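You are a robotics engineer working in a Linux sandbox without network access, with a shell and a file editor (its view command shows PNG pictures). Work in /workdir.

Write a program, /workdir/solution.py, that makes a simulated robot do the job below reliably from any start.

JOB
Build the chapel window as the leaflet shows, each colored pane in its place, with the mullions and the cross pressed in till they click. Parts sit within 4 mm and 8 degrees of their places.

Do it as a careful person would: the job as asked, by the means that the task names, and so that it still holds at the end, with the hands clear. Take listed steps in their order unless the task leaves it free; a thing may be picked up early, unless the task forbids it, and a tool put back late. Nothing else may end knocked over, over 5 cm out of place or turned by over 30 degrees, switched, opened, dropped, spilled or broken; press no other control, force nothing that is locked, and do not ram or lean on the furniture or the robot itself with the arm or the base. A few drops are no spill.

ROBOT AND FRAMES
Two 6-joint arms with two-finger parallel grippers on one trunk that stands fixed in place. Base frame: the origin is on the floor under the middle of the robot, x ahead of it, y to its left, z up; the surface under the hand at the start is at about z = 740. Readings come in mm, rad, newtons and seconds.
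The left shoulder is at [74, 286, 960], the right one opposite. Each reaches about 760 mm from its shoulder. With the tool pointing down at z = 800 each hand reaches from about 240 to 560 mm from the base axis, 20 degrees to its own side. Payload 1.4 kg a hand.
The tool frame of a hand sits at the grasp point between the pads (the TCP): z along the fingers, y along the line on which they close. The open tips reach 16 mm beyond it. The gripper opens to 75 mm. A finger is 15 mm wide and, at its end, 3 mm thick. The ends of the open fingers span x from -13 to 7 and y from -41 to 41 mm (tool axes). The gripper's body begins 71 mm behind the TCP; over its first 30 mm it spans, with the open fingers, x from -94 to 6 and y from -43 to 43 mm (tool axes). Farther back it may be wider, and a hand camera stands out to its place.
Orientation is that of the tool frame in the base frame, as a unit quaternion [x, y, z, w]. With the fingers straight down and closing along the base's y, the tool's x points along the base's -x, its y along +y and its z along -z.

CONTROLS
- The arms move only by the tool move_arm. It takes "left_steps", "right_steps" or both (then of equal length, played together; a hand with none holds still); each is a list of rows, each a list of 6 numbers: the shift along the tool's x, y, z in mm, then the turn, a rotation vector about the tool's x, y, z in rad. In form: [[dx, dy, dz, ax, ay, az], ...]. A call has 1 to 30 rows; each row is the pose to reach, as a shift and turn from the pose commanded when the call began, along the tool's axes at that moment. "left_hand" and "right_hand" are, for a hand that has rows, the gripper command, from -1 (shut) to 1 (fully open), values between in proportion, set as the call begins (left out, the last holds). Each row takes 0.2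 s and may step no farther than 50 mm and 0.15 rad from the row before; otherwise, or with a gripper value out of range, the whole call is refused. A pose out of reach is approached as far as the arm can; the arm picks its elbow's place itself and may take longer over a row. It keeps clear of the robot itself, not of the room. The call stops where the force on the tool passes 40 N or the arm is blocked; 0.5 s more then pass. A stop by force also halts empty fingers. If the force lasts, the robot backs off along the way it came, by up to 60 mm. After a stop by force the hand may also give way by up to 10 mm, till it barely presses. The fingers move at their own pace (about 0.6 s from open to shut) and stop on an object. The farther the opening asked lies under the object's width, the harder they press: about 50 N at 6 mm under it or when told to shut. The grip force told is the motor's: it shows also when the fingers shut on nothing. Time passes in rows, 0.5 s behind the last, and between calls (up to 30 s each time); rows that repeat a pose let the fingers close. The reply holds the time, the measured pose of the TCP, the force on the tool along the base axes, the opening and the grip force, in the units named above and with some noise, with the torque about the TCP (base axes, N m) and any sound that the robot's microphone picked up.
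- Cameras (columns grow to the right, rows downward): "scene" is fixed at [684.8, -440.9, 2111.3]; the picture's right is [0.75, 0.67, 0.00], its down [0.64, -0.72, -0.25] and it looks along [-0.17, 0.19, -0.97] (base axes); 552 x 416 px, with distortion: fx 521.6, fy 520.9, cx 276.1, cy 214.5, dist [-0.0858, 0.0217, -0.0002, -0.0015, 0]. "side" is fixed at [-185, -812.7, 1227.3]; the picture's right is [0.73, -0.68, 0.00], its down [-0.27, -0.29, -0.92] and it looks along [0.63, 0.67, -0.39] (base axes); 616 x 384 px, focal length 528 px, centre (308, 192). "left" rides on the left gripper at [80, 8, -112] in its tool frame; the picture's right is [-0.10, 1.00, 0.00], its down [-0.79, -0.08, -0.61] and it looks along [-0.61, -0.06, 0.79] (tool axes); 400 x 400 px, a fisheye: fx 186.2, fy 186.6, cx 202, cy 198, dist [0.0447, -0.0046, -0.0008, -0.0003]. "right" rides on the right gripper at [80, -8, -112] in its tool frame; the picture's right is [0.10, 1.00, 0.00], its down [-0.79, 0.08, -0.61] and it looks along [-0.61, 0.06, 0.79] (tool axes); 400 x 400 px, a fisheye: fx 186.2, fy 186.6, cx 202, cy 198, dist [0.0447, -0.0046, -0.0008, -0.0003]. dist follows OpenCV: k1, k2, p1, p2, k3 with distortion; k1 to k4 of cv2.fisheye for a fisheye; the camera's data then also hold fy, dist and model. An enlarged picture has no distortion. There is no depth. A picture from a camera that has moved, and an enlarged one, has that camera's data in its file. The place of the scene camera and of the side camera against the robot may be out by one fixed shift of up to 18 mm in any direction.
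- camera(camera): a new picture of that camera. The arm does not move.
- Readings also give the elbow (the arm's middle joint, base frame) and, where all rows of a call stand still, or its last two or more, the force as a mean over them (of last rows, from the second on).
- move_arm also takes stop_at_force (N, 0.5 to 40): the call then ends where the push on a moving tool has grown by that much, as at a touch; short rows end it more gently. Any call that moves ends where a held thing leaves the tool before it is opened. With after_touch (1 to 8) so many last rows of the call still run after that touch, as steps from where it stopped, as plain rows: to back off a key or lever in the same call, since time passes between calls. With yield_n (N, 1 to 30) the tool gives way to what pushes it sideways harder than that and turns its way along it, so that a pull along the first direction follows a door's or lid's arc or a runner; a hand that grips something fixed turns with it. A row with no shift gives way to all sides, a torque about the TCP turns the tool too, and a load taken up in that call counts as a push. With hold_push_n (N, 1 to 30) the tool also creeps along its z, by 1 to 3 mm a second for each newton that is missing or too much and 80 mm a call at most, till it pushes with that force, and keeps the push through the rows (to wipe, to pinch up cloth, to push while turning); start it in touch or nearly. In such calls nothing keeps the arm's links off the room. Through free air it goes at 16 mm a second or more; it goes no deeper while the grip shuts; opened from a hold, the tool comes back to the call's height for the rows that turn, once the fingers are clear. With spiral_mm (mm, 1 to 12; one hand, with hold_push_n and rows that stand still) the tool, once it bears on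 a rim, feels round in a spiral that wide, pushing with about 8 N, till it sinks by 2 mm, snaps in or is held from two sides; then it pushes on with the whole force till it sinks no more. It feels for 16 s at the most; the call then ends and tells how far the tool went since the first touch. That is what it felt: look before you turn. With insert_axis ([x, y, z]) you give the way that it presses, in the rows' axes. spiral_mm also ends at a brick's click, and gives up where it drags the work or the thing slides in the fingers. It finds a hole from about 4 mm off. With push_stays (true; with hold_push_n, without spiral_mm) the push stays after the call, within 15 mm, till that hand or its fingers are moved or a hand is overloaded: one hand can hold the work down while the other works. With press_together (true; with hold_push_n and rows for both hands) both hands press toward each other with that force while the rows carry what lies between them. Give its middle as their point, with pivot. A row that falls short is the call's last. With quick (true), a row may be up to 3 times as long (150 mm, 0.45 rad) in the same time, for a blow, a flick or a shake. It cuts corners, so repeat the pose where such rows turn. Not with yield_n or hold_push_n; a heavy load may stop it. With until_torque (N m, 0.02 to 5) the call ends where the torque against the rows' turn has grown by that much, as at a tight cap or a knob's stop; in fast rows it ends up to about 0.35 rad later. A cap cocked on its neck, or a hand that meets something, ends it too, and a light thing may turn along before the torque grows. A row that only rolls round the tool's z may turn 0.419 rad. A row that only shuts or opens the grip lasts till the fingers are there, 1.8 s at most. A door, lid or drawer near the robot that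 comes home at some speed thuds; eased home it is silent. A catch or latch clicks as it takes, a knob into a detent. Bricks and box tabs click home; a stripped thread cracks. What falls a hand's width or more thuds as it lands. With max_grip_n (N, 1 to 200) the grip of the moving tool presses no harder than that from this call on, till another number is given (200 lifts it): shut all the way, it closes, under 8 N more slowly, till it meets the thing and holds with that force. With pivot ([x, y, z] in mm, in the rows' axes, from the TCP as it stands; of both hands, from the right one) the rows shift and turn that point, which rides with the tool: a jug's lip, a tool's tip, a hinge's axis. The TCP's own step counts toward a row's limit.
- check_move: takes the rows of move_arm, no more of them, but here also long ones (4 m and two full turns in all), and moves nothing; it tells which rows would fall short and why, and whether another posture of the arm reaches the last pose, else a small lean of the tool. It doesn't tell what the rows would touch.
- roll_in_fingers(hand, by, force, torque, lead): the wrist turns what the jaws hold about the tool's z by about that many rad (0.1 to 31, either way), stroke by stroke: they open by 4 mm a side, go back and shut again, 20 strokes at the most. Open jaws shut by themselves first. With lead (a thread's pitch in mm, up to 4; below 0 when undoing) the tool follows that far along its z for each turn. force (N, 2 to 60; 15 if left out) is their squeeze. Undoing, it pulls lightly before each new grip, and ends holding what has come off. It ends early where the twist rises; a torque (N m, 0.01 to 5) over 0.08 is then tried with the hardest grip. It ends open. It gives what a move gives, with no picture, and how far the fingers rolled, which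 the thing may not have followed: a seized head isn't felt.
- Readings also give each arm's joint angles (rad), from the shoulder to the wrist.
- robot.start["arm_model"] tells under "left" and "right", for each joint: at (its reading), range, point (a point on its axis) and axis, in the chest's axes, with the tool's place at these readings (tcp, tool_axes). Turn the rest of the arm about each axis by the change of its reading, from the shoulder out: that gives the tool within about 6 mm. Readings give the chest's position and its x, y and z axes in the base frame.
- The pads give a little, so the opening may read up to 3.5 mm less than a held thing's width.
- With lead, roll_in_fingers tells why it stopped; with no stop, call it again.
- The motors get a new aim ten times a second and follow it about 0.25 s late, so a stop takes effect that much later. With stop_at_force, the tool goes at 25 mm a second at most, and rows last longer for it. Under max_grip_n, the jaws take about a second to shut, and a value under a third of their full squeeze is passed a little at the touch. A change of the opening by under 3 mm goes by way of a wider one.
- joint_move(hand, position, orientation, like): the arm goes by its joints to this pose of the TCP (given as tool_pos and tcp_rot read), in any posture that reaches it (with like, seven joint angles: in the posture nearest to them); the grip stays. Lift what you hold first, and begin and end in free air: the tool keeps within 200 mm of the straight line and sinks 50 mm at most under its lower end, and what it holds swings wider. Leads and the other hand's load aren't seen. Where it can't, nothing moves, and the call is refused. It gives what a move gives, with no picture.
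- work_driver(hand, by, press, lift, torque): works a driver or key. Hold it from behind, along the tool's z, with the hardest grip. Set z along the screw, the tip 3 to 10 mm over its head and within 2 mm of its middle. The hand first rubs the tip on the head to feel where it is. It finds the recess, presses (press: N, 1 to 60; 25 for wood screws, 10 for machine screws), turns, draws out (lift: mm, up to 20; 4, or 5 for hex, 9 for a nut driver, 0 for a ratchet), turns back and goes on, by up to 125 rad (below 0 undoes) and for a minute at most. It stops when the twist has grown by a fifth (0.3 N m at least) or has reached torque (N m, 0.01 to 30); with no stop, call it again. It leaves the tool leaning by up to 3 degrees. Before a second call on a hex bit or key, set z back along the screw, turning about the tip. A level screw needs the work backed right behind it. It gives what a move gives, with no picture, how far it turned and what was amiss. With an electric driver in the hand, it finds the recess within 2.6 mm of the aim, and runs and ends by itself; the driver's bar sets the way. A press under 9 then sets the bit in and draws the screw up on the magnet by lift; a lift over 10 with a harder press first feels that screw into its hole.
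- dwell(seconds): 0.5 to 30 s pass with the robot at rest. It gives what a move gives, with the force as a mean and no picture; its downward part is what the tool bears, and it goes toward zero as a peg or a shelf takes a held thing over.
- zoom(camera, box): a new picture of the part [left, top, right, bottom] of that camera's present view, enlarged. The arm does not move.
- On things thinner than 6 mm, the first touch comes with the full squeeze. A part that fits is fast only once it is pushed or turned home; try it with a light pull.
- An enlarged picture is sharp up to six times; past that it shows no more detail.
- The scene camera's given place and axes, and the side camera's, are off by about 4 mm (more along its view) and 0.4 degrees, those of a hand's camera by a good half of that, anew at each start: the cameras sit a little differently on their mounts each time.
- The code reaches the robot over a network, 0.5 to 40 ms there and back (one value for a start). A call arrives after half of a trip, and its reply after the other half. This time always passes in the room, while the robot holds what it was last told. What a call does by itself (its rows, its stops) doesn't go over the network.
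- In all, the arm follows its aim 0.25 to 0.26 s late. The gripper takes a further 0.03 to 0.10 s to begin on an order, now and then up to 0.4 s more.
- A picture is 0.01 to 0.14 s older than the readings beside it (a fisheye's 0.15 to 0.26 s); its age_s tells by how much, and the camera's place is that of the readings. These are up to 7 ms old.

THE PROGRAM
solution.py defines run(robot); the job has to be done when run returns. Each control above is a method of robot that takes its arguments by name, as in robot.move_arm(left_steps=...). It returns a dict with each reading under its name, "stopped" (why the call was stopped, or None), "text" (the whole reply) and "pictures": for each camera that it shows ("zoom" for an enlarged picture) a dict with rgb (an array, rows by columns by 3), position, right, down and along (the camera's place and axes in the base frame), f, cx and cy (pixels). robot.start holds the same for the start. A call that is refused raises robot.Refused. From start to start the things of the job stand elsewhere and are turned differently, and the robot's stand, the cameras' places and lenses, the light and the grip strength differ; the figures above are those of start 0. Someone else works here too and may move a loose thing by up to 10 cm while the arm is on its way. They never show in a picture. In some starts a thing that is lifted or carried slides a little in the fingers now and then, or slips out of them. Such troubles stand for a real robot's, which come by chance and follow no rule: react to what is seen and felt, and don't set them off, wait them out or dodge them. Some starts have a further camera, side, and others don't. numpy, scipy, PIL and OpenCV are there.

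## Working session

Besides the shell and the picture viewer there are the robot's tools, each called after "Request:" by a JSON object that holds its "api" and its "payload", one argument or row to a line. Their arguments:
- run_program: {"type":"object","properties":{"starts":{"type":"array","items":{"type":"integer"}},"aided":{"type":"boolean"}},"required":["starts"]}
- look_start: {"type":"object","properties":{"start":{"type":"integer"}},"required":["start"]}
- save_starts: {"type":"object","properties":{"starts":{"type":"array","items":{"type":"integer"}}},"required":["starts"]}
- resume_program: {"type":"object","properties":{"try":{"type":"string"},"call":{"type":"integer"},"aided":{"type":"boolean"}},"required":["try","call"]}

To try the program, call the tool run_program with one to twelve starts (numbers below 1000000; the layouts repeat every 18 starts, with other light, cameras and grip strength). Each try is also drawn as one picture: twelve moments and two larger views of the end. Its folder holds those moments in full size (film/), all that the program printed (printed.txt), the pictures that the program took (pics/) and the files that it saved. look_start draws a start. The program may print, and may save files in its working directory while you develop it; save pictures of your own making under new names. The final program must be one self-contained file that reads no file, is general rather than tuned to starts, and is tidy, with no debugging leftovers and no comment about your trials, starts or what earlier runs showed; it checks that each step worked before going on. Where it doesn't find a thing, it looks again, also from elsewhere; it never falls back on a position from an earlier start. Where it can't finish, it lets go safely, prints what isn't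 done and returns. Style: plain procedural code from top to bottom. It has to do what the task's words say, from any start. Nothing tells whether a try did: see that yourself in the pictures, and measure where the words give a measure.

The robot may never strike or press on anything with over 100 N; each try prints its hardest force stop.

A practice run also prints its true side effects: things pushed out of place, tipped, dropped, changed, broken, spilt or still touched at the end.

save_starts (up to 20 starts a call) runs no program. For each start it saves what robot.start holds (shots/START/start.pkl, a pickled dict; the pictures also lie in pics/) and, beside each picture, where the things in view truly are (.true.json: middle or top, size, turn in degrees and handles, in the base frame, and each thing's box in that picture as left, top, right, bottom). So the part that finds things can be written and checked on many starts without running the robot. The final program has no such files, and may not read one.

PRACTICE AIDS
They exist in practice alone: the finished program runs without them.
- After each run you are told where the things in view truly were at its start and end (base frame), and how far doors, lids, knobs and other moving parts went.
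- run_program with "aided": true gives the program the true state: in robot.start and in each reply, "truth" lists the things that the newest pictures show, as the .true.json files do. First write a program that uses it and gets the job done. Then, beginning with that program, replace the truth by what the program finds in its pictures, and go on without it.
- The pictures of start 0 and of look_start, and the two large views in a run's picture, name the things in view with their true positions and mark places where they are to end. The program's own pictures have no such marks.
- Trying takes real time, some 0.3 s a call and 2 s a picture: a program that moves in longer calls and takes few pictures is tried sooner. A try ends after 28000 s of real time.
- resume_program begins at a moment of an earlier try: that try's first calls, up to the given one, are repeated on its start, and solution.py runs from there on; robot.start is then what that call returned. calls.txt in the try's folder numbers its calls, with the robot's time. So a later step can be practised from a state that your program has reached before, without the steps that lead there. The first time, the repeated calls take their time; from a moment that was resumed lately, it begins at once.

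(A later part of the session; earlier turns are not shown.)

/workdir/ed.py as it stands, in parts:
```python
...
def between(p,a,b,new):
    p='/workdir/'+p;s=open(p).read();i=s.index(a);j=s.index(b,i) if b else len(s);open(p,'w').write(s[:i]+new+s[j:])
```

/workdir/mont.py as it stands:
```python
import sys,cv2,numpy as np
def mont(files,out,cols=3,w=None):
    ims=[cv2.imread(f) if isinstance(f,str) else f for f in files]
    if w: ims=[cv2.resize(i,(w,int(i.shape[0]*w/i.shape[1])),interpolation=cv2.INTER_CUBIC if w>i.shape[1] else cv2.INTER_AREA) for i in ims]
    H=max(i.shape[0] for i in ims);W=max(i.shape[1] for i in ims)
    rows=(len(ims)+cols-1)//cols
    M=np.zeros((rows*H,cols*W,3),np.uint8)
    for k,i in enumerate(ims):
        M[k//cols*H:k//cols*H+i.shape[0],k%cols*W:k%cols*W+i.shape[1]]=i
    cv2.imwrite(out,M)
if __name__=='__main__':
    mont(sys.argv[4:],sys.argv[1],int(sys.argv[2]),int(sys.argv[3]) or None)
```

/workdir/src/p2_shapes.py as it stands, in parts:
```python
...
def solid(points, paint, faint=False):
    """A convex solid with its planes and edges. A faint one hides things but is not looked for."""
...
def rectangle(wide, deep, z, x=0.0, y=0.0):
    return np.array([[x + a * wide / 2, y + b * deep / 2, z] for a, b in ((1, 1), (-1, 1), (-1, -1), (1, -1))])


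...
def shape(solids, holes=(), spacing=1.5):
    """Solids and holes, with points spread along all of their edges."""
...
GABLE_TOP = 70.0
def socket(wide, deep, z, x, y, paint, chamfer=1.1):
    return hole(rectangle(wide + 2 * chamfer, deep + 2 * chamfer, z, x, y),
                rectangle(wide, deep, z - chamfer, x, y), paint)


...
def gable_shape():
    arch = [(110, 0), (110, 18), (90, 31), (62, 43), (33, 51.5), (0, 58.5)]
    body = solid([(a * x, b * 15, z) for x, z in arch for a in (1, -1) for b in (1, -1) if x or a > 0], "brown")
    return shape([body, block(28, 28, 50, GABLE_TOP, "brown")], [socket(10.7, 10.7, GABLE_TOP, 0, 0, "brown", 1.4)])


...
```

```bash
cd /workdir && cat src/p7_job.py hooks.py; cat lg2.sh lg.sh ed.py build.py
```

```text
# ---------------------------------------------------------------- handling a part

def top_of(name):
    return apply(things[name]["pose"], [(0, 0, SHAPES[things[name]["shape"]]["points"][:, 2].max())])[0]


def inspect(arm, name):
    """Look at a part that stands ahead of the hand."""
    view, base = picture(arm), things[name]["base"]
    if not sight(arm, base, [view]):
        raise Trouble(f"the {base} is not where it was", base)
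    if base != name and not refit(name, [view], things[name]["pose"] @ shift(z=8), [(0.8, 0.6, 0.1, 0.02, 0.01, 0.02)]):
        raise Trouble(f"{name} is not in the {base}", name)


def check_grip(arm, views):
    """See how the held part sits in the fingers: it may have slid or swung between the pads."""
    spreads = [(1, 0.6, 1, 0.008, 0.01, 0.008), (5, 0.6, 6, 0.008, 0.06, 0.008), (10, 0.6, 12, 0.008, 0.25, 0.008)]
    if arm.opening < arm.width / 2 or not refit(arm.held, views, arm.tool @ shift(z=5), spreads):
        raise Trouble(f"{arm.held} is not seen in the hand")
    arm.grip = inverse(arm.tool) @ things[arm.held]["pose"]


def grab(move):
    """Shut the fingers on a part."""
    arm, name, width = move.arm, move.name, move.grip[1]

    def goal(rise=0.0):
        return shift(z=rise) @ things[name]["pose"] @ move.grasp

    belief.tried.append((name, arm.hand, move.grip))
    above = outline_of(name)[:, 2].max() - apply(goal(), [(6, 0, 16)])[0, 2] + 18
    travel(arm, joints_for(arm.hand, goal(above)), gape(width))
    inspect(arm, name)
    settle(arm, goal(above - 5), TIPS, 2.0, 0.03)
    slide(arm, goal(4))
    sight(arm, things[name]["base"], [picture(arm)])
    settle(arm, goal(), TIPS, 0.8, 0.015)
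    set_fingers(arm, 0)
    if not max(0.8, width - 4.5) < arm.opening < width + 3:
        set_fingers(arm, gape(width))
        raise Trouble(f"the fingers did not close on {name}", name)
    miss = step_between(goal(), arm.tool)
    arm.held, arm.width, things[name]["base"] = name, arm.opening, arm.hand
    arm.grip = inverse(move.grasp @ from_step(miss * [1, 0, 1, 0, 1, 0]))
    for place in STEPS:
        place.part = None if place.part == name else place.part


def pick(move):
    grab(move)
    slide(move.arm, shift(z=45) @ move.arm.tool)
    check_grip(move.arm, [picture(move.arm)])


def catches_due():
    return sum(place.catch for place in STEPS if place.part)


def press_home(arm, catches):
    """Push straight down, harder each time, till so many catches have been heard to take; then ease off."""
    for push in (3.0, 4.5, 6.0):
        drive(arm, [joints_for(arm.hand, shift(z=-1.5) @ arm.tool)], push)
        if belief.latched >= catches:
            break
    if push > 3:
        drive(arm, [arm.joints], 3.0)


def press_on_top(arm, name):
    """Press a part home with the shut finger tips."""
    set_fingers(arm, 0)
    corners = np.array([(6, 0, 15.6), (-7.4, 0, 15.6)])
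    tip = corners[apply(arm.tool, corners)[:, 2].argmin()]
    goal = shift(*top_of(name) - apply(arm.tool, [tip])[0]) @ arm.tool
    for _ in range(3):
        slide(arm, shift(z=6) @ goal)
        settle(arm, shift(z=4) @ goal, tip, 1.0, 0.05)
        slide(arm, goal)
        press_home(arm, catches_due())
        if belief.latched >= catches_due():
            break
    slide(arm, shift(z=25) @ arm.tool)


def let_go(arm, place):
    """Open the fingers, draw back, and check that the part sits in its place."""
    name, arm.held = arm.held, None
    things[name].update(base="plinth" if place.on else name, pose=place_pose(place))
    if place.on:
        place.part = name
    else:
        set_down(name, place.pose)
        doubt(name, [2, 2, 0, 0, 0, 0.03])
    set_fingers(arm, arm.width + 10)
    slide(arm, shift(z=50) @ arm.tool)
    if place.on and not is_seated(arm, name):
        things[name]["pose"], place.part = place_pose(place, place.entry), None
        raise Trouble(f"{name} does not sit in its place", name)


def is_seated(arm, name):
    """Look at a part that was just let go: from where the hand is, and then from other sides."""
    for swing in (None, 0.0, 0.7, -0.7):
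        arm, view = (arm, picture(arm)) if swing is None else look_over(middle_of(name), 230, swing, 30 * DEG)
        if not sight(arm, "plinth", [view]):
            continue
        seat, views = things[name]["pose"], [view, close_up(arm, view, outline_of(name))]
        seen = refit(name, views, seat, [(1, 1, 1.5, 0.02, 0.02, 0.02), (2, 2, 6, 0.05, 0.05, 0.03)], 0.5)
        off = abs(outline_of(name) - apply(seat, SHAPES[things[name]["shape"]]["points"]))
        if not seen or off.max() > 3.5 or kind_of(name) in ("pane", "mullion"):
            things[name]["pose"] = seat
        if seen and off.max() < {"cross": 6, "mullion": 12}.get(kind_of(name), 3.5):
            return True
    return False


def put(arm, place):
    """Take the held part to a place, guided by the hand's camera, and leave it there."""
    name, turns = arm.held, SYMMETRIES[kind_of(arm.held)]
    costs = working_costs(arm, place_pose(place, place.release) @ turns @ inverse(arm.grip), arm.width + 10, 0.2)
    if not np.isfinite(costs.min()):
        raise Trouble(f"{name} can't be put there as it is held")
    twist = turns[costs.argmin()]
    foot, dropped = apply(inverse(twist), [(0, 0, 0)]), place.release > place.entry

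    def goal(rise):
        return place_pose(place, rise) @ twist @ inverse(arm.grip)

    def foot_now():
        return apply(things[name]["pose"], foot)[0]

    def height():
        return foot_now()[2] - place_pose(place)[2, 3]

    def look():
        view = picture(arm)
        mouth = apply(place_pose(place, place.entry), circle(place.span, 0, corners=8))
        views = [view, close_up(arm, view, np.vstack([mouth, foot_now()]))]
        check_grip(arm, views)
        if not sight(arm, "plinth", views) and place.on:
            raise Trouble("the plinth is not where it was", "plinth")
        if place.on == "gable":
            refit("gable", views, things["gable"]["pose"], [(1.2, 0.6, 0.3, 0.01, 0.002, 0.005)])

    def line_up():
        slide(arm, goal(place.entry + 9))
        for count in range(5):
            lean = shoulder_lean(arm, foot_now())
            start = shift(*lean * (6.5 if dropped else 8.5)) @ goal(place.entry + 6)
            if settle(arm, start, apply(arm.grip, foot)[0], 0.7, 0.012, lean) and count or count and not place.on:
                break
            look()

    def enter():
        low = max(place.release, place.entry - 7)
        for push in (0.0, 0.0, 0.3) if dropped else (0.8, 2.0):
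            dip(arm, foot_now(), height() - low, push)
            if height() < low + 2.2:
                return True
        return False

    asides = (-40, 40) if name == "gable" and abs(arm.grip[1, 1]) > 0.7 else (0,)
    hovers = joints_for(arm.hand, goal(place.entry + 25) @ shift(y=np.array(asides)))
    travel(arm, hovers[leeway(hovers).argmax()])
    look()
    for _ in range(4):
        line_up()
        if enter():
            break
    else:
        raise Trouble(f"{name} does not go in")
    if place.catch and not place.release:
        slide(arm, goal(0))
        press_home(arm, catches_due() + 1)
    let_go(arm, place)
    if place.catch and place.release:
        press_on_top(arm, name)


# ---------------------------------------------------------------- the job

RECESS_DEPTH, SOCKET_DEPTH, GABLE_DEPTH, BOSS_DEPTH = 6.0, 16.0, 11.0, 12.0
MULLION_TOP = PLINTH_TOP - SOCKET_DEPTH + MULLION_LENGTH
WINDOW = SOCKETS[0][1]
STEPS = [
    *(make_place("light", shift(x, y, PLINTH_TOP - RECESS_DEPTH), "plinth", RECESS_DEPTH, span=25) for x, y in RECESSES),
    *(make_place("mullion", shift(x, y, PLINTH_TOP - SOCKET_DEPTH), "plinth", SOCKET_DEPTH, span=25, catch=True)
      for x, y in SOCKETS),
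    *(make_place(paint + " pane", shift(x, WINDOW, z), "plinth", MULLION_TOP - z, MULLION_TOP - z + 0.5, span=42)
      for z, paints in zip(PLINTH_TOP + PANE_HEIGHT * np.arange(3), PANE_ROWS) for x, paint in zip((-64, 0, 64), paints)),
    make_place("gable", shift(0, WINDOW, MULLION_TOP - GABLE_DEPTH), "plinth", GABLE_DEPTH, GABLE_DEPTH + 1.5, span=110),
    make_place("cross", shift(z=GABLE_TOP - BOSS_DEPTH), "gable", BOSS_DEPTH, 5.0, span=22, catch=True),
]
MULLION_STEPS, GABLE_STEP = STEPS[2:6], STEPS[-2]


def loose_parts(shape_name):
    placed = [place.part for place in STEPS]
    return [name for name, thing in things.items() if thing["shape"] == shape_name and name not in placed]


def next_move(place):
    """The next move towards filling a place: straight there, by way of the table, or to make room."""
    names = loose_parts(place.shape)
    move = cheapest(direct_move(name, place) for name in names)
    if move.cost > 1.8:
        move = cheapest([move, move_by_table(names, place)])
    for name in names:
        if not np.isfinite(move.cost):
            points = [things[name]["pose"][:3, 3], place_pose(place)[:3, 3]]
            others = list(in_the_way(name, place, [other for other in loose_parts("mullion") if other != name]))
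            move = move_by_table(others, MULLION_STEPS[-1], points) if others else move
    if not np.isfinite(move.cost):
        raise Trouble(f"no hand can take a {place.shape} to its place", names[0])
    return move


def set_aside(arm):
    """Stand the held part on the table."""
    spots = free_spots(arm.held)
    poses = np.array([spot.pose for spot in spots]).reshape(-1, 1, 4, 4) @ SYMMETRIES[kind_of(arm.held)]
    costs = working_costs(arm, poses @ inverse(arm.grip), gape(arm.width)).min(1)
    if not np.isfinite(costs).any():
        raise Trouble(f"there is no spot for {arm.held}")
    put(arm, spots[costs.argmin()])


def loosest_mullion():
    """The place whose mullion stands farthest from true; those that were pressed again already count less."""
    places, offs = [place for place in MULLION_STEPS if place.part], []
    arm, view = look_over(np.mean([top_of(place.part) for place in places], 0) - [0, 0, 50], 260, slant=35 * DEG)
    if not sight(arm, "plinth", [view]):
        raise Trouble("the plinth is not where it was", "plinth")
    for place in places:
        seat = things[place.part]["pose"] = place_pose(place)
        top = top_of(place.part)
        refit(place.part, [close_up(arm, view, [top - [0, 0, 25]]), view], seat @ shift(z=8),
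              [(0.3, 0.3, 1, 0.006, 0.006, 0.01), (0.3, 0.3, 1, 0.04, 0.04, 0.02)])
        offs.append(top_of(place.part) - top)
    last = [place for place in STEPS if place.part][-1]
    scores = [min(length(off), 3) - abs(place.pose[0, 3] - last.pose[0, 3]) / 100 - belief.reseated.count(place.part)
              for place, off in zip(places, offs)]
    return places[np.argmax(scores)]


def secure():
    """A catch has let go or never took: press the likeliest mullion home again, with the gable off."""
    if STEPS[-1].part or len(belief.reseated) > 10:
        raise Trouble("a catch is open")
    if GABLE_STEP.part:
        move = move_by_table(["gable"], GABLE_STEP)
        pick(move)
        put(move.arm, move.place)
        return
    place, catches = loosest_mullion(), belief.latched + 1
    belief.reseated.append(place.part)
    move = direct_move(place.part, place, widths=[18])
    move = move if move.cost < 2.5 else direct_move(place.part, place)
    if np.isfinite(move.cost):
        grab(move)
        slide(move.arm, place_pose(place) @ inverse(move.arm.grip))
        press_home(move.arm, catches)
        let_go(move.arm, place)


def recover(trouble):
    """Take the hands out of the work, and note what has to be looked for."""
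    if trouble.missing and trouble.missing not in belief.lost:
        belief.lost.append(trouble.missing)
    for arm in arms.values():
        if arm.held:
            set_fingers(arm, 0)
        if arm.held and arm.opening < arm.width / 2:
            belief.lost.insert(0, arm.held)
            things[arm.held]["base"], arm.held = arm.held, None
        for place in MULLION_STEPS:
            if arm.held and length((things[arm.held]["pose"] - place_pose(place))[:3, 3]) < 4:
                let_go(arm, place)
        if clearance(arm.hand, arm.joints, arm.opening, load_of(arm)) < 15:
            slide(arm, shift(z=40) @ arm.tool)


def take_step(failures):
    """Do the next thing that the job needs; False when there is none left."""
    place = next((place for place in STEPS if not place.part), None)
    carrier = next((arm for arm in arms.values() if arm.held), None)
    if "plinth" not in things:
        survey()
    elif belief.lost:
        (search_rack if belief.lost[0] in RACKS else search_part)(belief.lost[0])
        belief.lost.pop(0)
    elif loose_parts("tinted pane"):
        name_panes()
    elif carrier and things[carrier.held]["shape"] == place.shape and failures % 3:
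        put(carrier, place)
    elif carrier:
        set_aside(carrier)
    elif belief.latched < catches_due():
        secure()
    elif place:
        belief.reseated.clear()
        move = next_move(place)
        pick(move)
        put(move.arm, move.place)
    else:
        return False
    return True


def finish(robot):
    """Set down what is still held, take the hands away, and tell what is not done."""
    for arm in arms.values():
        try:
            if arm.held:
                set_aside(arm)
            travel(arm, PARKED)
        except (Trouble, robot.Refused) as error:
            print("The", arm.hand, "hand could not get clear:", error)
    left = [place.shape for place in STEPS if not place.part]
    if left:
        print("Not in place:", ", ".join(left))
    if belief.latched < catches_due():
        print("Not all catches have clicked home.")


def run(robot):
    wake(robot)
    trouble, failures, done = None, 0, 0
    while failures < 8:
        try:
            if trouble:
                recover(trouble)
            trouble = None
            if not take_step(failures):
                break
        except (Trouble, robot.Refused) as error:
            trouble, failures = error if isinstance(error, Trouble) else Trouble(str(error)), failures + 1
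        filled = sum(bool(place.part) for place in STEPS)
        if filled > done:
            done, failures = filled, 0
    if trouble:
        print("Given up:", trouble)
    finish(robot)
# ---- development hooks
import pickle,time,sys,os
np.set_printoptions(precision=2,suppress=True,linewidth=220)
DEV=SimpleNamespace(pics=[],n=0,t0=time.time(),calls=0,last=None,truth={},log=open('dev.txt','w'),keep=True)
def say(*a):
    DEV.log.write('[%d %.0fs] '%(DEV.calls,time.time()-DEV.t0)+' '.join(str(x) for x in a)+'\n');DEV.log.flush()
def state(): return {k:dict(v) for k,v in things.items()}
def overlay(view,names,k=2):
    im=cv2.resize(view['rgb'].astype(np.uint8)[:,:,::-1],None,fx=k,fy=k,interpolation=cv2.INTER_CUBIC)
    e=visible_edges(view,names,900)
    if len(e['at']):
        u=project(view,e['at']);o,c=edge_offsets(view,e,u,2)
        for p,oo,cc,cr,sc in zip(u,o,c,e['crease'],e['scale']):
            good=cc>.3 and abs(oo)<.4+2*np.hypot(.3,.15*sc)
            cv2.circle(im,tuple(int(round(((x+.5)*k-.5)*8)) for x in p),7,((255,255,0) if good else (255,0,255)) if cr else ((0,255,0) if good else (0,0,255)),-1,cv2.LINE_AA,3)
    return im
_fit=fit
def fit(names,views,centre,spread,search=True):
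    st=state();r=_fit(names,views,centre,spread,search);DEV.n+=1
    tw=step_between(shift(*centre),r[0]@shift(*centre))
    say('  fit#%d'%DEV.n,names[0],len(views),'found %.2f'%r[1],'move',tw[:3].round(1),(tw[3:]/DEG).round(1))
    vs=[]
    for v in views:
        if 'id' not in v:
            v['id']=len(DEV.pics);DEV.pics.append(1);cv2.imwrite('view%03d.png'%v['id'],v['rgb'].astype(np.uint8)[:,:,::-1])
        vs.append({k:x for k,x in v.items() if k not in('rgb','maps')})
    with open('fits.pkl','ab') as f: pickle.dump(dict(n=DEV.n,names=names,views=vs,centre=centre,spread=spread,state=st,casts=dict(casts),result=r),f)
    return r
class Spy:
    def __init__(s,robot): s.r=robot;s.start=robot.start;s.Refused=robot.Refused
    def __getattr__(s,k):
        def f(**a):
            DEV.calls+=1;r=getattr(s.r,k)(**a)
            for t in r.get('truth') or []: DEV.truth.setdefault(t['name'],[]).append(t)
            if r.get('heard') or r.get('stopped'): say('   !!',k,r.get('heard'),r.get('stopped'))
            for key in r:
                if 'out of reach' in key: say('   !!',key,r[key])
            DEV.last=r;return r
        return f
def checkpoint():
    A={h:{a:b for a,b in vars(x).items() if a!='robot'} for h,x in arms.items()}
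    pickle.dump((state(),vars(belief),A,dict(casts),DEV.calls,[p.part for p in STEPS]),open('ck%04d.pkl'%DEV.calls,'wb'))
def resume(robot,path):
    st,b,A,c,DEV.calls,parts=pickle.load(open(path,'rb'));things.update(st);vars(belief).update(b);casts.update(c)
    for h in A: arms[h]=SimpleNamespace(robot=robot,**A[h])
    for p,n in zip(STEPS,parts): p.part=n
_settle=settle;_drive=drive
def settle(arm,goal,tip,*a,**k):
    DEV.goal=(goal,tip);DEV.trail=[]
    try: return _settle(arm,goal,tip,*a,**k)
    finally: DEV.goal=None;say('    settle',a[:2],' '.join(DEV.trail))
def drive(arm,*a,**k):
    _drive(arm,*a,**k)
    if getattr(DEV,'goal',None):
        g,t=DEV.goal;d=apply(arm.tool,[t])[0]-apply(g,[t])[0]
        DEV.trail.append('(%.1f %.1f %.1f|%.1f)'%(*d,length(step_between(g,arm.tool)[3:])/DEG))
def tell(robot,cam='scene',keys=('mull','gable')):
    r=robot.camera(camera=cam)
    return ' | '.join('%s %s z%.0f-%.0f y%.0f t%d'%(t['name'][-12:],np.round(t['centre']).astype(int).tolist(),*t['foot_top_z'],t['yaw'],t['tilt']) for t in r.get('truth') or [] if any(k in t['name'] for k in keys))
def wrap(name,before=None,after=None):
    f=globals()[name]
    def g(*a,**k):
        if before: before(*a,**k)
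        r=f(*a,**k)
        if after: after(r,*a,**k)
        return r
    globals()[name]=g
def where(arm):
    if not arm.held or not getattr(DEV,'place',None): return ''
    d=inverse(place_pose(DEV.place,DEV.place.entry))@things[arm.held]['pose']
    return '%s tilt %.1f F%s'%(d[:3,3].round(1),np.arccos(min(1,abs(d[2,2])))/DEG,arm.force)
def snapshot(tag):
    for cam in ('scene','left','right'):
        p=DEV.robot.r.camera(camera=cam)['pictures'][cam];DEV.calls+=1;cv2.imwrite('tr_%s_%s.png'%(tag,cam),p['rgb'][:,:,::-1])
wrap('take_step',lambda *a:checkpoint())
wrap('grab',lambda m:say('=====',m.name,things[m.name]['shape'],'->',m.place.on or m.place.pose[:2,3].round(),m.arm.hand,m.grip[1],'tilt %.0f'%(np.arccos(-m.grasp[2,2])/DEG),'cost %.2f'%m.cost),
     lambda r,m:say('closed',m.arm.opening,step_between(m.grasp,inverse(m.arm.grip))[:3]))
wrap('put',lambda arm,p:setattr(DEV,'place',p),lambda r,arm,p:(setattr(DEV,'place',None),say('PUT',p.part,'latched',belief.latched)))
wrap('dip',lambda arm,*a:say('over',where(arm)),lambda r,arm,*a:say('dip',a[2],where(arm)))
wrap('let_go',lambda arm,*a:say('let go',where(arm)))
wrap('press_home',None,lambda r,arm,c:say('pressed',where(arm),arm.force,belief.latched,'of',c))
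wrap('is_seated',None,lambda r,arm,n:say('seated',n,r))
wrap('confirm',None,lambda r,b:say('confirm',b,r,things[b]['pose'][:3,3].round(),'%.0f'%(heading(things[b]['pose'])/DEG)))
_sight=sight
def sight(arm,base,views,*a,**k):
    o=arm.offset.copy();T=arm.tool;P=things[base]['pose'];r=_sight(arm,base,views,*a,**k)
    with open('sights.pkl','ab') as f: pickle.dump(dict(call=DEV.calls,hand=arm.hand,base=base,ok=r,n=len(views),held=arm.held,aim=arm.aim,read=arm.read,before=o,after=arm.offset,P0=P,P1=things[base]['pose'],sag=arm.sag),f)
    if r and len(views)>1: say('   look',(inverse(things[base]['pose'])@arm.tool-inverse(P)@T)[:3,3].round(1),where(arm))
    return r
wrap('loosest_mullion',None,lambda r:say('loosest',r.part,[(p.part[-1],(top_of(p.part)-apply(place_pose(p),[(0,0,149)])[0]).round(1)) for p in MULLION_STEPS if p.part],tell(DEV.robot,keys=('mull',))))
wrap('locate',None,lambda r,n,p,s:say('locate',n,p.round(),r,middle_of(n).round(),things[n]['pose'][2,:3]))
def _trouble(t):
    say('TROUBLE',t,'| missing',t.missing,[(a.held,a.opening) for a in arms.values()]);snapshot('%04d'%DEV.calls)
    say('   truth',tell(DEV.robot,keys=('pane','mull','gable','light','plinth','cross')))
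wrap('recover',_trouble)
_run=run;_wake=wake;FROM=None
def wake(robot):
    if FROM: resume(robot,'/workdir/runs/%s/ck%04d.pkl'%FROM)
    else: _wake(robot)
def run(robot):
    import traceback
    DEV.robot=Spy(robot)
    try: _run(DEV.robot)
    except BaseException: say(traceback.format_exc())
    say('END latched',belief.latched,'filled',sum(bool(p.part) for p in STEPS),'t',DEV.last.get('t'))
    pickle.dump({'state':state(),'truth':{k:v[-6:] for k,v in DEV.truth.items()}},open('end.pkl','wb'))
#!/bin/bash
for s in "$@"; do echo "--- $s"; ./lg.sh $s | sed -E 's/ cost .*//; s/ -> plinth//; s/===== //; s/PUT .* latched/L/; s/ [a-z]+ pane//; s/ mullion (left|right)/ \1/; s/ light (left|right)/ \1/; s/ tilt /\//' | awk '{printf "%s%s", $0, (/ L -?[0-9]|TROUBLE|END/?"\n":" ; ")}' | sed -E 's/\[([0-9]+) [0-9]+s\] +/[\1] /g' | cut -c1-330; done
#!/bin/bash
# lg.sh run [from_call to_call] : short log
f=runs/$1/dev.txt
if [ -z "$2" ]; then grep -E "=====|PUT|TROUBLE|!!|END|Error|seated.*False|confirm.*False" $f | sed -E 's/ move_arm//; s/ None$//; s/; the commanded pose is now the measured one//' | cut -c1-130
else awk -v a=$2 -v b=$3 '{n=substr($1,2)+0; if(n>=a&&n<=b)print}' $f | grep -v "   truth" | cut -c1-${4:-170}; fi
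def sub(p,a,b,n=1):
    p='/workdir/'+p;s=open(p).read();assert a in s,(p,a);open(p,'w').write(s.replace(a,b) if n==0 else s.replace(a,b,n))
def between(p,a,b,new):
    p='/workdir/'+p;s=open(p).read();i=s.index(a);j=s.index(b,i) if b else len(s);open(p,'w').write(s[:i]+new+s[j:])
import glob,sys
def text(): return ''.join(open(f).read() for f in sorted(glob.glob('/workdir/src/p*.py')))
if __name__=='__main__':
    open('/workdir/lib.py','w').write(text())
    if len(sys.argv)>1:
        open('/workdir/solution.py','w').write(text()+''.join('\n\n'+open(f).read() for f in sys.argv[1:] if f!='final'))
```

```bash
cd /workdir && cp -r src src_old8 && ls runs | tail -8 && ./lg2.sh 029_26 029_28 2>/dev/null | head -70; cat t37.py
```

```text
028_start18
028_start21
028_start24
028_start28
029_start19
029_start21
029_start26
029_start28
--- 029_26
--- 029_28
exec(open('off.py').read())
def make(L=110.,z0=18.,z1=31.,z2=45.5,z3=56.,t=15.,tb=15.,bx=28.,by=25.,top=70.,c=1.,h=10.7,hc=1.4,zb=0.01):
    arch=[(L,12),(L,z0),(90,z1),(55,z2),(14,z3)]
    body=solid([(a*x,b*t,z) for x,z in arch for a in (1,-1) for b in (1,-1)],'brown')
    skirt=block(2*L,2*tb,zb,12,'brown')
    boss=solid([*rectangle(bx,by,50),*rectangle(bx,by,top-c),*rectangle(bx-2*c,by-2*c,top)],'brown')
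    return shape([body,skirt,boss],[socket(h,h,top,0,0,'brown',hc)])
G=[]
for run in ('029_start21','029_start26','029_start28','029_start19'):
    F=fits(run);seen=set();last=None;rows=[]
    for k,r in F.items():
        if r['names']==['gable'] and r['views'][-1]['id'] not in seen and r['result'][1]>.6:
            seen.add(r['views'][-1]['id']);eye=(inverse(r['state']['gable']['pose'])@r['views'][0]['pose'])[:3,3]
            if last is None or length(eye-last)>12:
                last=eye;V=restore(r);G.append((state(),['gable'],V,np.diag([3,3,3,.03,.03,.03])));rows.append((k,len(V),eye.round().tolist()))
    print(run,rows)
par=dict(L=110.,z0=18.,z1=31.,z2=45.5,z3=56.,t=15.,tb=15.,bx=28.,by=25.,top=70.,c=1.,h=10.7,hc=1.4,zb=0.01)
dims('gable',make,par,G,5,free=[k for k in par if k not in('top',)])
```

```bash
cd /workdir && ./lg2.sh 029_start26 029_start28 | head -90; cat off.py
```

```text
--- 029_start26
[37] light 1 left 38/24 ; [65] L 0
[65] light 2 left 38/24 ; [95] L 0
[95] mullion 1 left 16/24 ; [127] !! snap ; [131] L 1
[131] mullion 2 left 16/24 ; [162] !! snap ; [166] L 2
[166] mullion 3 left 16/24 ; [198] !! snap ; [202] L 3
[202] mullion 4 left 16/24 ; [225] !! snap ; [229] L 4
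[229] pane 4 right 56/48 ; [276] !! thud ; [279] L 4
[279] pane 9 left 56/32 ; [314] L 4
[315] pane 2 -> [315. -27.] right 56/24 ; [345] L 4
[345] pane 2 left 56/24 ; [375] !! thud ; [378] L 4
[378] pane 6 left 56/48 ; [405] !! pop ; [408] L 3
[415] mullion 1 right 18/24 ; [427] !! snap ; [433] pane 3 left 56/48 ; [461] L 4
[462] pane 7 -> [ 253. -182.] right 56/24 ; [492] L 4
[492] pane 7 left 56/24 ; [519] L 4
[519] pane 1 right 56/48 ; [559] L 4
[559] pane 5 right 5/48 ; [598] L 4
[599] pane 8 -> [ 264. -227.] right 56/24 ; [623] L 4
[623] pane 8 left 56/32 ; [660] L 4
[660] gable gable left 28/24 ; [694] L 4
[694] cross cross -> gable left 38/32 ; [729] !! snap ; [730] L 5
[733] END latched 5 filled 17 t 1521.3
--- 029_start28
[31] light 1 left 38/24 ; [72] L 0
[74] mullion 4 mullion -> [392. -16.] left 16/32 ; [136] TROUBLE mullion 4 does not go in | missing None [('mullion 4', 15.2), (None, 75.1)]
[161] L 0
[161] light 2 left 38/40 ; [182] TROUBLE light 2 can't be put there as it is held | missing None [('light 2', 36.1), (None, 75.1)]
[187] TROUBLE light 2 can't be put there as it is held | missing None [('light 2', 36.1), (None, 75.1)]
[211] L 0
[211] light 2 left 38/24 ; [243] L 0
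[243] mullion 4 left 18/24 ; [273] !! snap ; [277] L 1
[278] mullion 2 mullion -> [348. 482.] left 16/24 ; [313] L 1
[313] mullion 2 left 18/24 ; [336] !! snap ; [340] L 2
[341] mullion 1 mullion -> [406. 399.] left 16/24 ; [365] L 2
[365] mullion 1 left 18/32 ; [419] !! snap ; [423] L 3
[424] mullion 3 mullion -> [352. 324.] left 16/24 ; [457] L 3
[457] mullion 3 right 16/72 ; [503] !! snap ; [507] L 4
[507] pane 4 right 56/48 ; [542] !! pop ; [546] L 3
[556] mullion 2 left 18/24 ; [564] !! snap ; [570] pane 9 right 56/56 ; [602] !! thud ; [605] L 4
[606] pane 2 -> [456.   1.] right 56/24 ; [632] L 4
[632] pane 2 left 5/40 ; [666] L 4
[666] pane 6 right 56/48 ; [690] L 4
[690] pane 3 right 56/48 ; [717] TROUBLE the right arm does not reach | missing None [(None, 14.1), (None, 65.3)]
[721] pane 7 right 56/56 ; [760] L 4
[760] pane 1 right 56/48 ; [793] L 4
[793] pane 5 right 56/56 ; [854] L 4
[854] pane 8 right 56/56 ; [887] !! pop, pop ; [890] L 2
[900] mullion 1 left 18/32 ; [909] !! snap ; [922] mullion 3 right 16/64 ; [935] !! snap ; [941] gable gable left 30/32 ; [969] !! pop ; [972] L 3
[973] gable gable -> [355. -58.] right 28/56 ; [984] !! pop ; [1003] L 2
[1013] mullion 1 left 18/32 ; [1042] mullion 2 left 18/24 ; [1065] mullion 3 right 16/64 ; [1080] !! snap ; [1096] mullion 1 left 18/32 ; [1119] mullion 3 right 16/64 ; [1150] mullion 4 left 18/24 ; [1160] !! snap ; [1166] gable gable right 28/56 ; [1202] L 4
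[1202] cross cross -> gable left 10/40 ; [1265] !! snap ; [1266] L 5
[1269] END latched 5 filled 17 t 2517.8
import os;os.environ["OPENBLAS_NUM_THREADS"]="1"
# offline helpers: exec after lib
import pickle,glob,time,sys
import build
exec(build.text())
import kin
from mont import mont
from lay import layout
np.set_printoptions(precision=3,suppress=True,linewidth=200)
def load(run): return pickle.load(open(glob.glob(f'/workdir/runs/{run}/log.pkl')[0],'rb'))
def startof(s): return pickle.load(open(f'/workdir/shots/{s}/start.pkl','rb'))
def tp(t): return shift(*t['centre'][:2],t['foot_top_z'][0])@turn(Z,t['yaw']*DEG)
def world(s):
    things.clear();L=layout(s);g=lambda n:[t for t in L if n in t['name']]
    things['plinth']={'shape':'plinth','pose':tp(g('plinth')[0])}
    things['gable']={'shape':'gable','pose':tp(g('gable')[0])}
    for i,t in enumerate(g('light')): things[f'light{i}']={'shape':'light','pose':tp(t)}
    for i,t in enumerate(g('pane')): things[f'pane{i}']={'shape':t['name'],'pose':tp(t)}
    things['pane rack']={'shape':'pane rack','pose':tp(g('white')[0])@shift(z=-6)}
    m=sorted(g('mull'),key=lambda t:-t['centre'][1]);a,b=np.array(m[0]['centre']),np.array(m[2]['centre'])
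    R=on_table(*(a+(b-a)*.75)[:2],np.arctan2(*(b-a)[1::-1]))
    things['mullion rack']={'shape':'mullion rack','pose':R}
    for i,(x,y) in enumerate(RACK_SOCKETS): things[f'mullion{i}']={'shape':'mullion','pose':R@shift(x,y,6)}
    for c,p in startof(s)['pictures'].items(): learn_cast(make_view(c,p))
def hand(p):
    for k in [k for k in things if k.startswith(('finger','palm'))]: del things[k]
    if p['cam'] in SIDE:
        T=kin.read(p['r'],p['cam']);o=p['r'][p['cam']+'_opening']/2
        things['finger+']={'shape':'finger+','pose':T@shift(y=o)};things['finger-']={'shape':'finger-','pose':T@shift(y=-o)};things['palm']={'shape':'palm','pose':T}
def overlay(view,names,k=2,box=None):
    im=cv2.resize(view['rgb'].astype(np.uint8)[:,:,::-1],None,fx=k,fy=k,interpolation=cv2.INTER_CUBIC)
    e=visible_edges(view,names,900)
    if len(e['at']):
        u=project(view,e['at']);o,c=edge_offsets(view,e,u,2)
        for p,oo,cc,cr,sc in zip(u,o,c,e['crease'],e['scale']):
            good=cc>.3 and abs(oo)<.4+2*np.hypot(.3,.15*sc)
            cv2.circle(im,tuple(int(round(((x+.5)*k-.5)*8)) for x in p),7,((255,255,0) if good else (255,0,255)) if cr else ((0,255,0) if good else (0,0,255)),-1,cv2.LINE_AA,3)
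    if box is not None: im=im[int(max(0,box[1])*k):int(box[3]*k),int(max(0,box[0])*k):int(box[2]*k)]
    return im
def dims(kind,make,par,groups,iters=4,free=None,verbose=True,extra=True):
    """groups: list of (state dict of things, names, views, spread). refines par (dict) and the poses."""
    keys=[k for k in par if free is None or k in free];bias=np.zeros(3)
    for it in range(iters):
        SHAPES[kind]=make(**par);base=SHAPES[kind]['edges']['at'];SHAPES[kind]['edges']['index']=np.arange(len(base))
        for s in SHAPES.values():
            if s is not SHAPES[kind]: s['edges']['index']=-np.ones(len(s['edges']['at']),int)
        dP=[]
        for k in keys:
            E0=SHAPES[kind]['edges'];E1=make(**{**par,k:par[k]+2e-3})['edges']
            key=lambda E:np.c_[E['at'],(E['first']+E['second'])*.3]
            from scipy.spatial import cKDTree
            dd,ii=cKDTree(key(E1)).query(key(E0));dP.append((E1['at'][ii]-base)/2e-3*(dd<.02)[:,None])
        dP=np.stack(dP,-1);n=len(keys)+3;H=np.eye(n)*0.3;g=np.zeros(n);F=[];R=[]
        if not extra: H[-3:,-3:]+=np.eye(3)*1e9
        for st,names,views,spread in groups:
            things.clear();things.update(st);casts.update(views[0].get('casts',{}))
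            c=things[names[0]]['pose'][:3,3]
            D,f,_=fit(names,views,c,spread,False);move_things(names,D);F.append(f)
            A=[];b=[]
            for v in views:
              for nm in names:
                e=visible_edges(v,[nm])
                if len(e['at'])<3: continue
                u,J=pixel_slopes(v,e['at'],c);o,cl=edge_offsets(v,e,u,4 if it<iters-2 else 2)
                Jn=np.einsum('ni,nia->na',e['normal'],J)
                Jp=np.einsum('na,ab,nbk->nk',Jn[:,:3],things[nm]['pose'][:3,:3],dP[e['index']])*(e['index']>=0)[:,None]
                con=(sample(v['rgb'],(u+2*e['normal'])[None])-sample(v['rgb'],(u-2*e['normal'])[None]))[0].mean(-1)
                Jx=np.c_[e['normal'],np.tanh(con/40)]
                noise=np.hypot(.3,.1*e['scale']);r=o-Jx@bias
                w=np.sqrt(cl*np.where(e['crease'],.3,1)*min(1,60/len(u))/noise**2/(1+(r/((4 if it<iters-2 else 2)*noise))**2)**2)
                A.append(np.c_[Jp,Jx,Jn@spread]*w[:,None]);b.append(r*w);R+=list(r[cl>.5])
            if not A: continue
            A=np.vstack(A);b=np.concatenate(b);M=A.T@A;y=A.T@b
            K=M[:n,n:]@np.linalg.inv(M[n:,n:]+np.eye(spread.shape[1]))
            H+=M[:n,:n]-K@M[n:,:n];g+=y[:n]-K@y[n:]
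        d=np.linalg.solve(H,g);sd=np.sqrt(np.diag(np.linalg.inv(H)))
        for k,x in zip(keys,d): par[k]+=x
        bias+=d[-3:]
        if verbose: print('found %.2f mad %.2f'%(np.mean(F),np.median(np.abs(R))),' '.join('%s=%.2f(%.2f)'%(k,par[k],s) for k,s in zip(keys,sd)),'bias',bias)
    SHAPES[kind]=make(**par)
    for s in SHAPES.values(): s['edges'].pop('index',None)
    return par
def state(): return {k:dict(v) for k,v in things.items()}
def cast_from(P):
    for cam in {p['cam'] for p in P}:
        C=[]
        for p in [p for p in P if p['cam']==cam and (p.get('model'))][:5]:
            learn_cast(make_view(cam,p));C.append(casts[cam])
        C=[c for c in C if c.any()]
        if C: casts[cam]=np.median(C,0)
WIDE=np.diag([8,8,8,.05,.05,.05])
def aligned(run,s,names,select=lambda p:True):
    """groups of pictures with the world moved onto them"""
    P=load(run)['pics'];world(s);cast_from(P);W=state();G=[]
    for i,p in enumerate(P):
        if p['cam'] not in SIDE: continue
        v=make_view(p['cam'],p);v['casts']=dict(casts);v['p']=p;v['i']=i
        if not p.get('model'):
            if G and G[-1][2][0]['i']+len(G[-1][2])==i: G[-1][2].append(v)
            continue
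        if not select(p): continue
        things.clear();things.update({k:dict(t) for k,t in W.items()});hand(p);T=kin.read(p['r'],p['cam'])
        D,f,S=fit(names,[v],T[:3,3]-T[:3,2]*100,WIDE);move_things(list(W),D);v['found']=f
        if f>.45: G.append((state(),names,[v],WIDE))
    return G
def fits(run):
    d=glob.glob(f'/workdir/runs/{run}')[0];F={}
    with open(d+'/fits.pkl','rb') as f:
        while True:
            try: r=pickle.load(f)
            except EOFError: break
            r['dir']=d;F[r['n']]=r
    return F
def restore(r,moved=True):
    things.clear();things.update({k:dict(t) for k,t in r['state'].items()});casts.update(r['casts'])
    if moved: move_things(r['names'],r['result'][0])
    return [dict(v,maps={},casts=r['casts'],rgb=cv2.imread(r['dir']+'/view%03d.png'%v['id'])[:,:,::-1].astype(np.float32)) for v in r['views']]
```

```bash
cd /workdir && python3 - <<'E'
from ed import *
between('src/p2_shapes.py','def gable_shape','def finger_shape','''def gable_shape():
    arch = [(110, 0), (110, 17), (90, 30.3), (55, 44.2), (14, 54.1)]
    body = solid([(a * x, b * 15, z) for x, z in arch for a in (1, -1) for b in (1, -1)], "brown")
    boss = solid([*rectangle(28, 26.2, 50), *rectangle(28, 26.2, GABLE_TOP - 1.2), *rectangle(25.6, 23.8, GABLE_TOP)], "brown")
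    return shape([body, boss], [socket(11, 11, GABLE_TOP, 0, 0, "brown", 1.4)])


''')
E
./lg.sh 029_start28 74 215 200 | cut -c1-200
```

```text
[74 244s]   fit#43 plinth 1 found 0.66 move [-8.4  2.9  3.8] [0.  0.  0.5]
[74 251s] ===== mullion 4 mullion -> [392. -16.] left 16 tilt 32 cost 2.24
[76 264s]   fit#44 mullion rack 1 found 0.97 move [ 1.1  1.6 -0.6] [ 0.3 -0.   0.1]
[76 265s]   fit#45 mullion 4 1 found 0.93 move [ 0.   0.2 -0. ] [ 0.1  0.2 -0.3]
[77 267s]     settle (2.0, 0.03) (0.9 -0.1 0.9|0.1)
[79 271s]   fit#46 mullion rack 1 found 0.95 move [ 0.4 -1.  -0.1] [ 0.1 -0.  -0.1]
[83 281s]     settle (0.8, 0.015) (-0.2 0.5 2.2|0.1) (0.9 1.1 2.5|0.3) (0.7 0.4 0.5|0.3) (0.3 0.6 0.5|0.3)
[84 283s] closed 15.2 [-0.63  0.   -0.27]
[86 289s]   fit#47 mullion 4 1 found 0.93 move [ 0.5 -0.1  0.6] [0.3 0.1 0. ]
[86 289s]   fit#48 mullion 4 1 found 0.93 move [ 1.  -0.1  0.5] [0.3 0.3 0. ]
[86 289s]   fit#49 mullion 4 1 found 0.93 move [ 1.  -0.1  0.5] [0.3 0.3 0. ]
[90 311s]   fit#50 mullion 4 2 found 0.96 move [-0.1  1.  -1.7] [ 0.1  0.2 -0. ]
[90 311s]   fit#51 plinth 2 found 1.00 move [-1.2 -2.6 -1. ] [-0.1  0.1 -0.2]
[90 311s]    look [0.5 2.3 0.6] [ 2.4  4.5 22.5] tilt 0.3 F[-0.9  0.2 -1.1]
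[99 340s]     settle (0.7, 0.012) (-0.2 1.3 -1.1|0.4) (-1.5 -0.5 -0.5|0.5) (1.4 -1.6 1.6|0.3) (-1.5 2.0 -1.8|0.5) (2.7 -3.2 3.1|0.6) (-0.3 -1.0 0.3|0.4) (0.8 0.2 0.4|0.1) (0.3 0.5 0.4|0.4)
[101 343s]   fit#52 mullion 4 2 found 0.98 move [ 0.   0.  -0.1] [-0.   0.1 -0.1]
[101 343s]   fit#53 plinth 2 found 1.00 move [0.9 1.8 0.4] [ 0.  -0.   0.1]
[101 343s]    look [-0.4 -1.8 -0.2] [ 1.9 -4.2  6.1] tilt 0.4 F[ 0.4 -0.2  0. ]
[104 353s]     settle (0.7, 0.012) (-0.2 -1.1 0.9|0.1) (-0.1 -0.9 0.7|0.1) (0.6 0.2 0.6|0.3)
[104 353s] over [ 3.3 -3.1  6.6] tilt 0.3 F[-1.6  1.1 -1.8]
[105 357s] dip 0.8 [ 2.9 -1.5  3.4] tilt 0.6 F[ 1.9 -1.   2.3]
[105 357s] over [ 2.9 -1.5  3.4] tilt 0.6 F[ 1.9 -1.   2.3]
[106 361s] dip 2.0 [ 3.2 -1.   3.1] tilt 0.7 F[-1.8  0.6  1.7]
[111 374s]     settle (0.7, 0.012) (-2.5 3.3 -2.3|0.6) (-3.0 2.2 -1.9|0.5) (2.0 -1.4 -0.6|0.3) (-0.2 -0.1 -0.6|0.2)
[113 378s]   fit#54 mullion 4 2 found 0.99 move [-0.   0.2  0.2] [-0.1 -0.  -0.1]
[113 378s]   fit#55 plinth 2 found 1.00 move [-0.2  0.4 -0.3] [0.  0.  0.1]
[113 378s]    look [ 0.  -0.2  0.3] [ 2.5 -3.5  5.9] tilt 0.1 F[ 0.3 -0.9 -0.8]
[113 378s]     settle (0.7, 0.012) 
[113 378s] over [ 2.5 -3.5  5.9] tilt 0.1 F[ 0.3 -0.9 -0.8]
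[114 381s] dip 0.8 [ 2.1 -2.9  3.7] tilt 0.3 F[-2.1  2.   0. ]
[114 381s] over [ 2.1 -2.9  3.7] tilt 0.3 F[-2.1  2.   0. ]
[115 384s] dip 2.0 [ 2.5 -2.1  3.5] tilt 0.4 F[-2.9  1.2  1. ]
[123 406s]     settle (0.7, 0.012) (-0.9 1.0 -1.7|0.4) (3.1 -2.5 2.3|0.7) (-1.1 1.6 -1.7|0.2) (0.4 -1.2 0.6|0.2) (-2.8 2.7 -0.2|0.6) (0.1 0.9 -1.4|0.2) (-0.6 -0.0 -0.5|0.3)
[125 408s]   fit#56 mullion 4 2 found 0.97 move [0.  0.1 0.1] [-0.   0.  -0.1]
[125 409s]   fit#57 plinth 2 found 1.00 move [ 0.1 -0.5  0.1] [-0. -0. -0.]
[125 409s]    look [-0.1  0.4 -0.1] [ 2.2 -2.6  5.5] tilt 0.3 F[ 2.8 -1.4 -1.4]
[125 409s]     settle (0.7, 0.012) 
[125 409s] over [ 2.2 -2.6  5.5] tilt 0.3 F[ 2.8 -1.4 -1.4]
[126 413s] dip 0.8 [ 1.9 -1.1  4. ] tilt 0.5 F[-1.3 -1.4  1.1]
[126 413s] over [ 1.9 -1.1  4. ] tilt 0.5 F[-1.3 -1.4  1.1]
[127 416s] dip 2.0 [ 2.3 -0.6  3.6] tilt 0.5 F[-2.7  1.2  1.6]
[132 432s]     settle (0.7, 0.012) (-0.8 0.6 -0.2|0.3) (-0.1 1.2 -0.2|0.3) (-1.3 -0.9 0.3|0.6) (0.4 -0.1 0.3|0.3)
[134 434s]   fit#58 mullion 4 2 found 0.98 move [ 0.  -0.1 -0.2] [ 0.  0. -0.]
[134 435s]   fit#59 plinth 2 found 1.00 move [ 0.2  0.7 -0. ] [0.  0.  0.1]
[134 435s]    look [-0.1 -0.6  0.1] [ 2.6 -3.9  6.2] tilt 0.3 F[-1.3  1.4 -0.3]
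[134 435s]     settle (0.7, 0.012) 
[134 435s] over [ 2.6 -3.9  6.2] tilt 0.3 F[-1.3  1.4 -0.3]
[135 438s] dip 0.8 [ 1.9 -2.7  3.6] tilt 0.3 F[-0.3  0.4  1.3]
[135 438s] over [ 1.9 -2.7  3.6] tilt 0.3 F[-0.3  0.4  1.3]
[136 442s] dip 2.0 [ 1.4 -2.8  3.4] tilt 0.3 F[-2.3  1.7  1.5]
[136 442s] TROUBLE mullion 4 does not go in | missing None [('mullion 4', 15.2), (None, 75.1)]
[143 457s]   fit#60 plinth 1 found 0.71 move [-9.5  2.9  5. ] [ 0.1 -0.   0.6]
[147 475s]   fit#61 mullion 4 2 found 0.99 move [ 0.  -0.  -2.6] [ 0.1 -0.2  0.1]
[147 475s]   fit#62 plinth 2 found 0.93 move [ 0.2  1.1 -3.7] [0.2 0.4 0.1]
[147 475s]    look [-0.5 -0.2  1.1] [ 0.9 -6.  28.7] tilt 1.5 F[-0.3 -0.1  0.3]
[151 488s]     settle (0.7, 0.012) (-4.3 -1.7 -4.1|1.2) (2.0 1.0 4.1|0.6) (-0.3 0.3 -0.3|0.4)
[153 491s]   fit#63 mullion 4 2 found 0.99 move [ 0.1  0.1 -0.1] [-0.   0.1  0. ]
[153 491s]   fit#64 plinth 2 found 0.91 move [-0.3 -1.4  0.2] [-0.  -0.  -0.1]
[153 491s]    look [-0.6  0.9  0. ] [ 3.4 -5.6  5.7] tilt 0.3 F[-0.5  0.6 -2.1]
[158 505s]     settle (0.7, 0.012) (2.2 2.3 3.9|0.5) (-1.0 -1.5 -0.3|0.5) (-0.1 -0.8 0.0|0.4) (-0.4 0.6 0.1|0.1) (-0.1 0.5 0.2|0.1)
[158 505s] over [ 2.6 -5.5  6.2] tilt 0.1 F[-0.8  0.1 -0.8]
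[159 508s] dip 0.8 [ 0.3 -0.8 -0.8] tilt 1.4 F[-0.3  1.7 -1. ]
[159 508s] let go [ 0.3 -0.8 -0.8] tilt 1.4 F[-0.3  1.7 -1. ]
[161 512s] PUT None latched 0
[161 512s] ===== light 2 light -> plinth left 38 tilt 40 cost 0.76
[163 519s]   fit#65 light 2 1 found 1.00 move [ 5.2 -0.9  6.1] [ 0.2 -0.6 -0.1]
[168 527s]     settle (2.0, 0.03) (1.1 1.3 3.7|0.7) (1.6 1.9 3.6|0.8) (1.5 -0.1 2.1|0.9) (-2.0 0.1 -2.8|0.2) (-1.1 0.7 -1.1|0.4)
[170 531s]   fit#66 light 2 1 found 1.00 move [ 0.6 -0.2 -0.3] [-0.   0.1 -0. ]
[179 546s]     settle (0.8, 0.015) (4.9 0.9 9.2|1.2) (-2.6 -0.7 -5.3|0.9) (-2.2 -0.6 -4.4|0.8) (-1.0 -0.1 -3.4|0.5) (-0.7 -0.6 -2.9|0.3) (-0.3 -1.0 -2.7|0.2) (-0.5 0.2 -1.9|0.4) (-0.5 -0.2 -1.5|0.3) (
[180 548s] closed 36.1 [0.6  0.   0.73]
[182 554s]   fit#67 light 2 1 found 0.17 move [-0.7 -0.2  0.8] [-0.  -0.2 -0. ]
[182 555s]   fit#68 light 2 1 found 0.33 move [-3.8  0.4  2. ] [-0.   0.1  0. ]
[182 555s]   fit#69 light 2 1 found 0.42 move [-4.   0.5  2.1] [-0.  0.  0.]
[182 555s] TROUBLE light 2 can't be put there as it is held | missing None [('light 2', 36.1), (None, 75.1)]
[187 561s] TROUBLE light 2 can't be put there as it is held | missing None [('light 2', 36.1), (None, 75.1)]
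[193 572s]   fit#70 plinth 1 found 0.64 move [-8.9  1.6  2.4] [-0.  -0.   0.7]
[198 599s]   fit#71 light 2 2 found 0.69 move [ 1.4  0.7 -0.4] [ 0.3 -0.4 -0. ]
[198 599s]   fit#72 light 2 2 found 0.78 move [ 2.7  2.9 -1.4] [ 1.9 -1.5 -0. ]
[198 599s]   fit#73 light 2 2 found 0.79 move [ 2.7  2.9 -1.5] [ 1.9 -1.6 -0. ]
[198 599s]   fit#74 plinth 2 found 0.94 move [-4.5  5.7 -5. ] [0.2 0.8 0.3]
[198 599s]    look [ 6.1 -2.2  2.1] [ 5.  -8.6 24. ] tilt 2.9 F[-0.7 -0.6 -1.5]
[202 613s]     settle (0.7, 0.012) (-2.7 0.9 -2.0|0.8) (3.0 -1.7 4.0|0.8) (0.1 0.3 0.2|0.3)
[204 616s]   fit#75 light 2 2 found 0.89 move [0.5 0.9 0.1] [-1.7  1.   0. ]
[204 617s]   fit#76 light 2 2 found 0.90 move [0.2 0.4 0.4] [-2.3  1.4  0. ]
[204 617s]   fit#77 light 2 2 found 0.90 move [0.2 0.4 0.4] [-2.3  1.4  0. ]
[204 617s]   fit#78 plinth 2 found 0.93 move [-0.3 -0.7 -0.4] [-0.1  0.1 -0.1]
[204 617s]    look [-0.1  0.4  0.3] [ 2.9 -6.6  6.4] tilt 1.7 F[-1.   1.4 -0.9]
[208 628s]     settle (0.7, 0.012) (0.2 -0.5 -1.2|0.3) (2.7 -1.1 2.6|0.4) (0.8 -1.0 0.8|0.3) (0.9 -0.0 0.9|0.3)
[208 628s] over [ 2.2 -7.5  6.9] tilt 0.3 F[-0.2 -1.  -2.6]
[209 630s] dip 0.8 [ 0.7 -2.5  1. ] tilt 1.6 F[-1.   0.1  0.5]
[209 630s] let go [ 0.7 -2.5  1. ] tilt 1.6 F[-1.   0.1  0.5]
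[211 633s] PUT None latched 0
[211 634s] ===== light 2 light -> plinth left 38 tilt 24 cost 0.57
[213 641s]   fit#79 light 2 1 found 0.72 move [ 4.4 -2.6  0.7] [-0.1 -0.2  0.1]
[214 642s]     settle (2.0, 0.03) (-0.7 0.5 -0.7|0.3)
```

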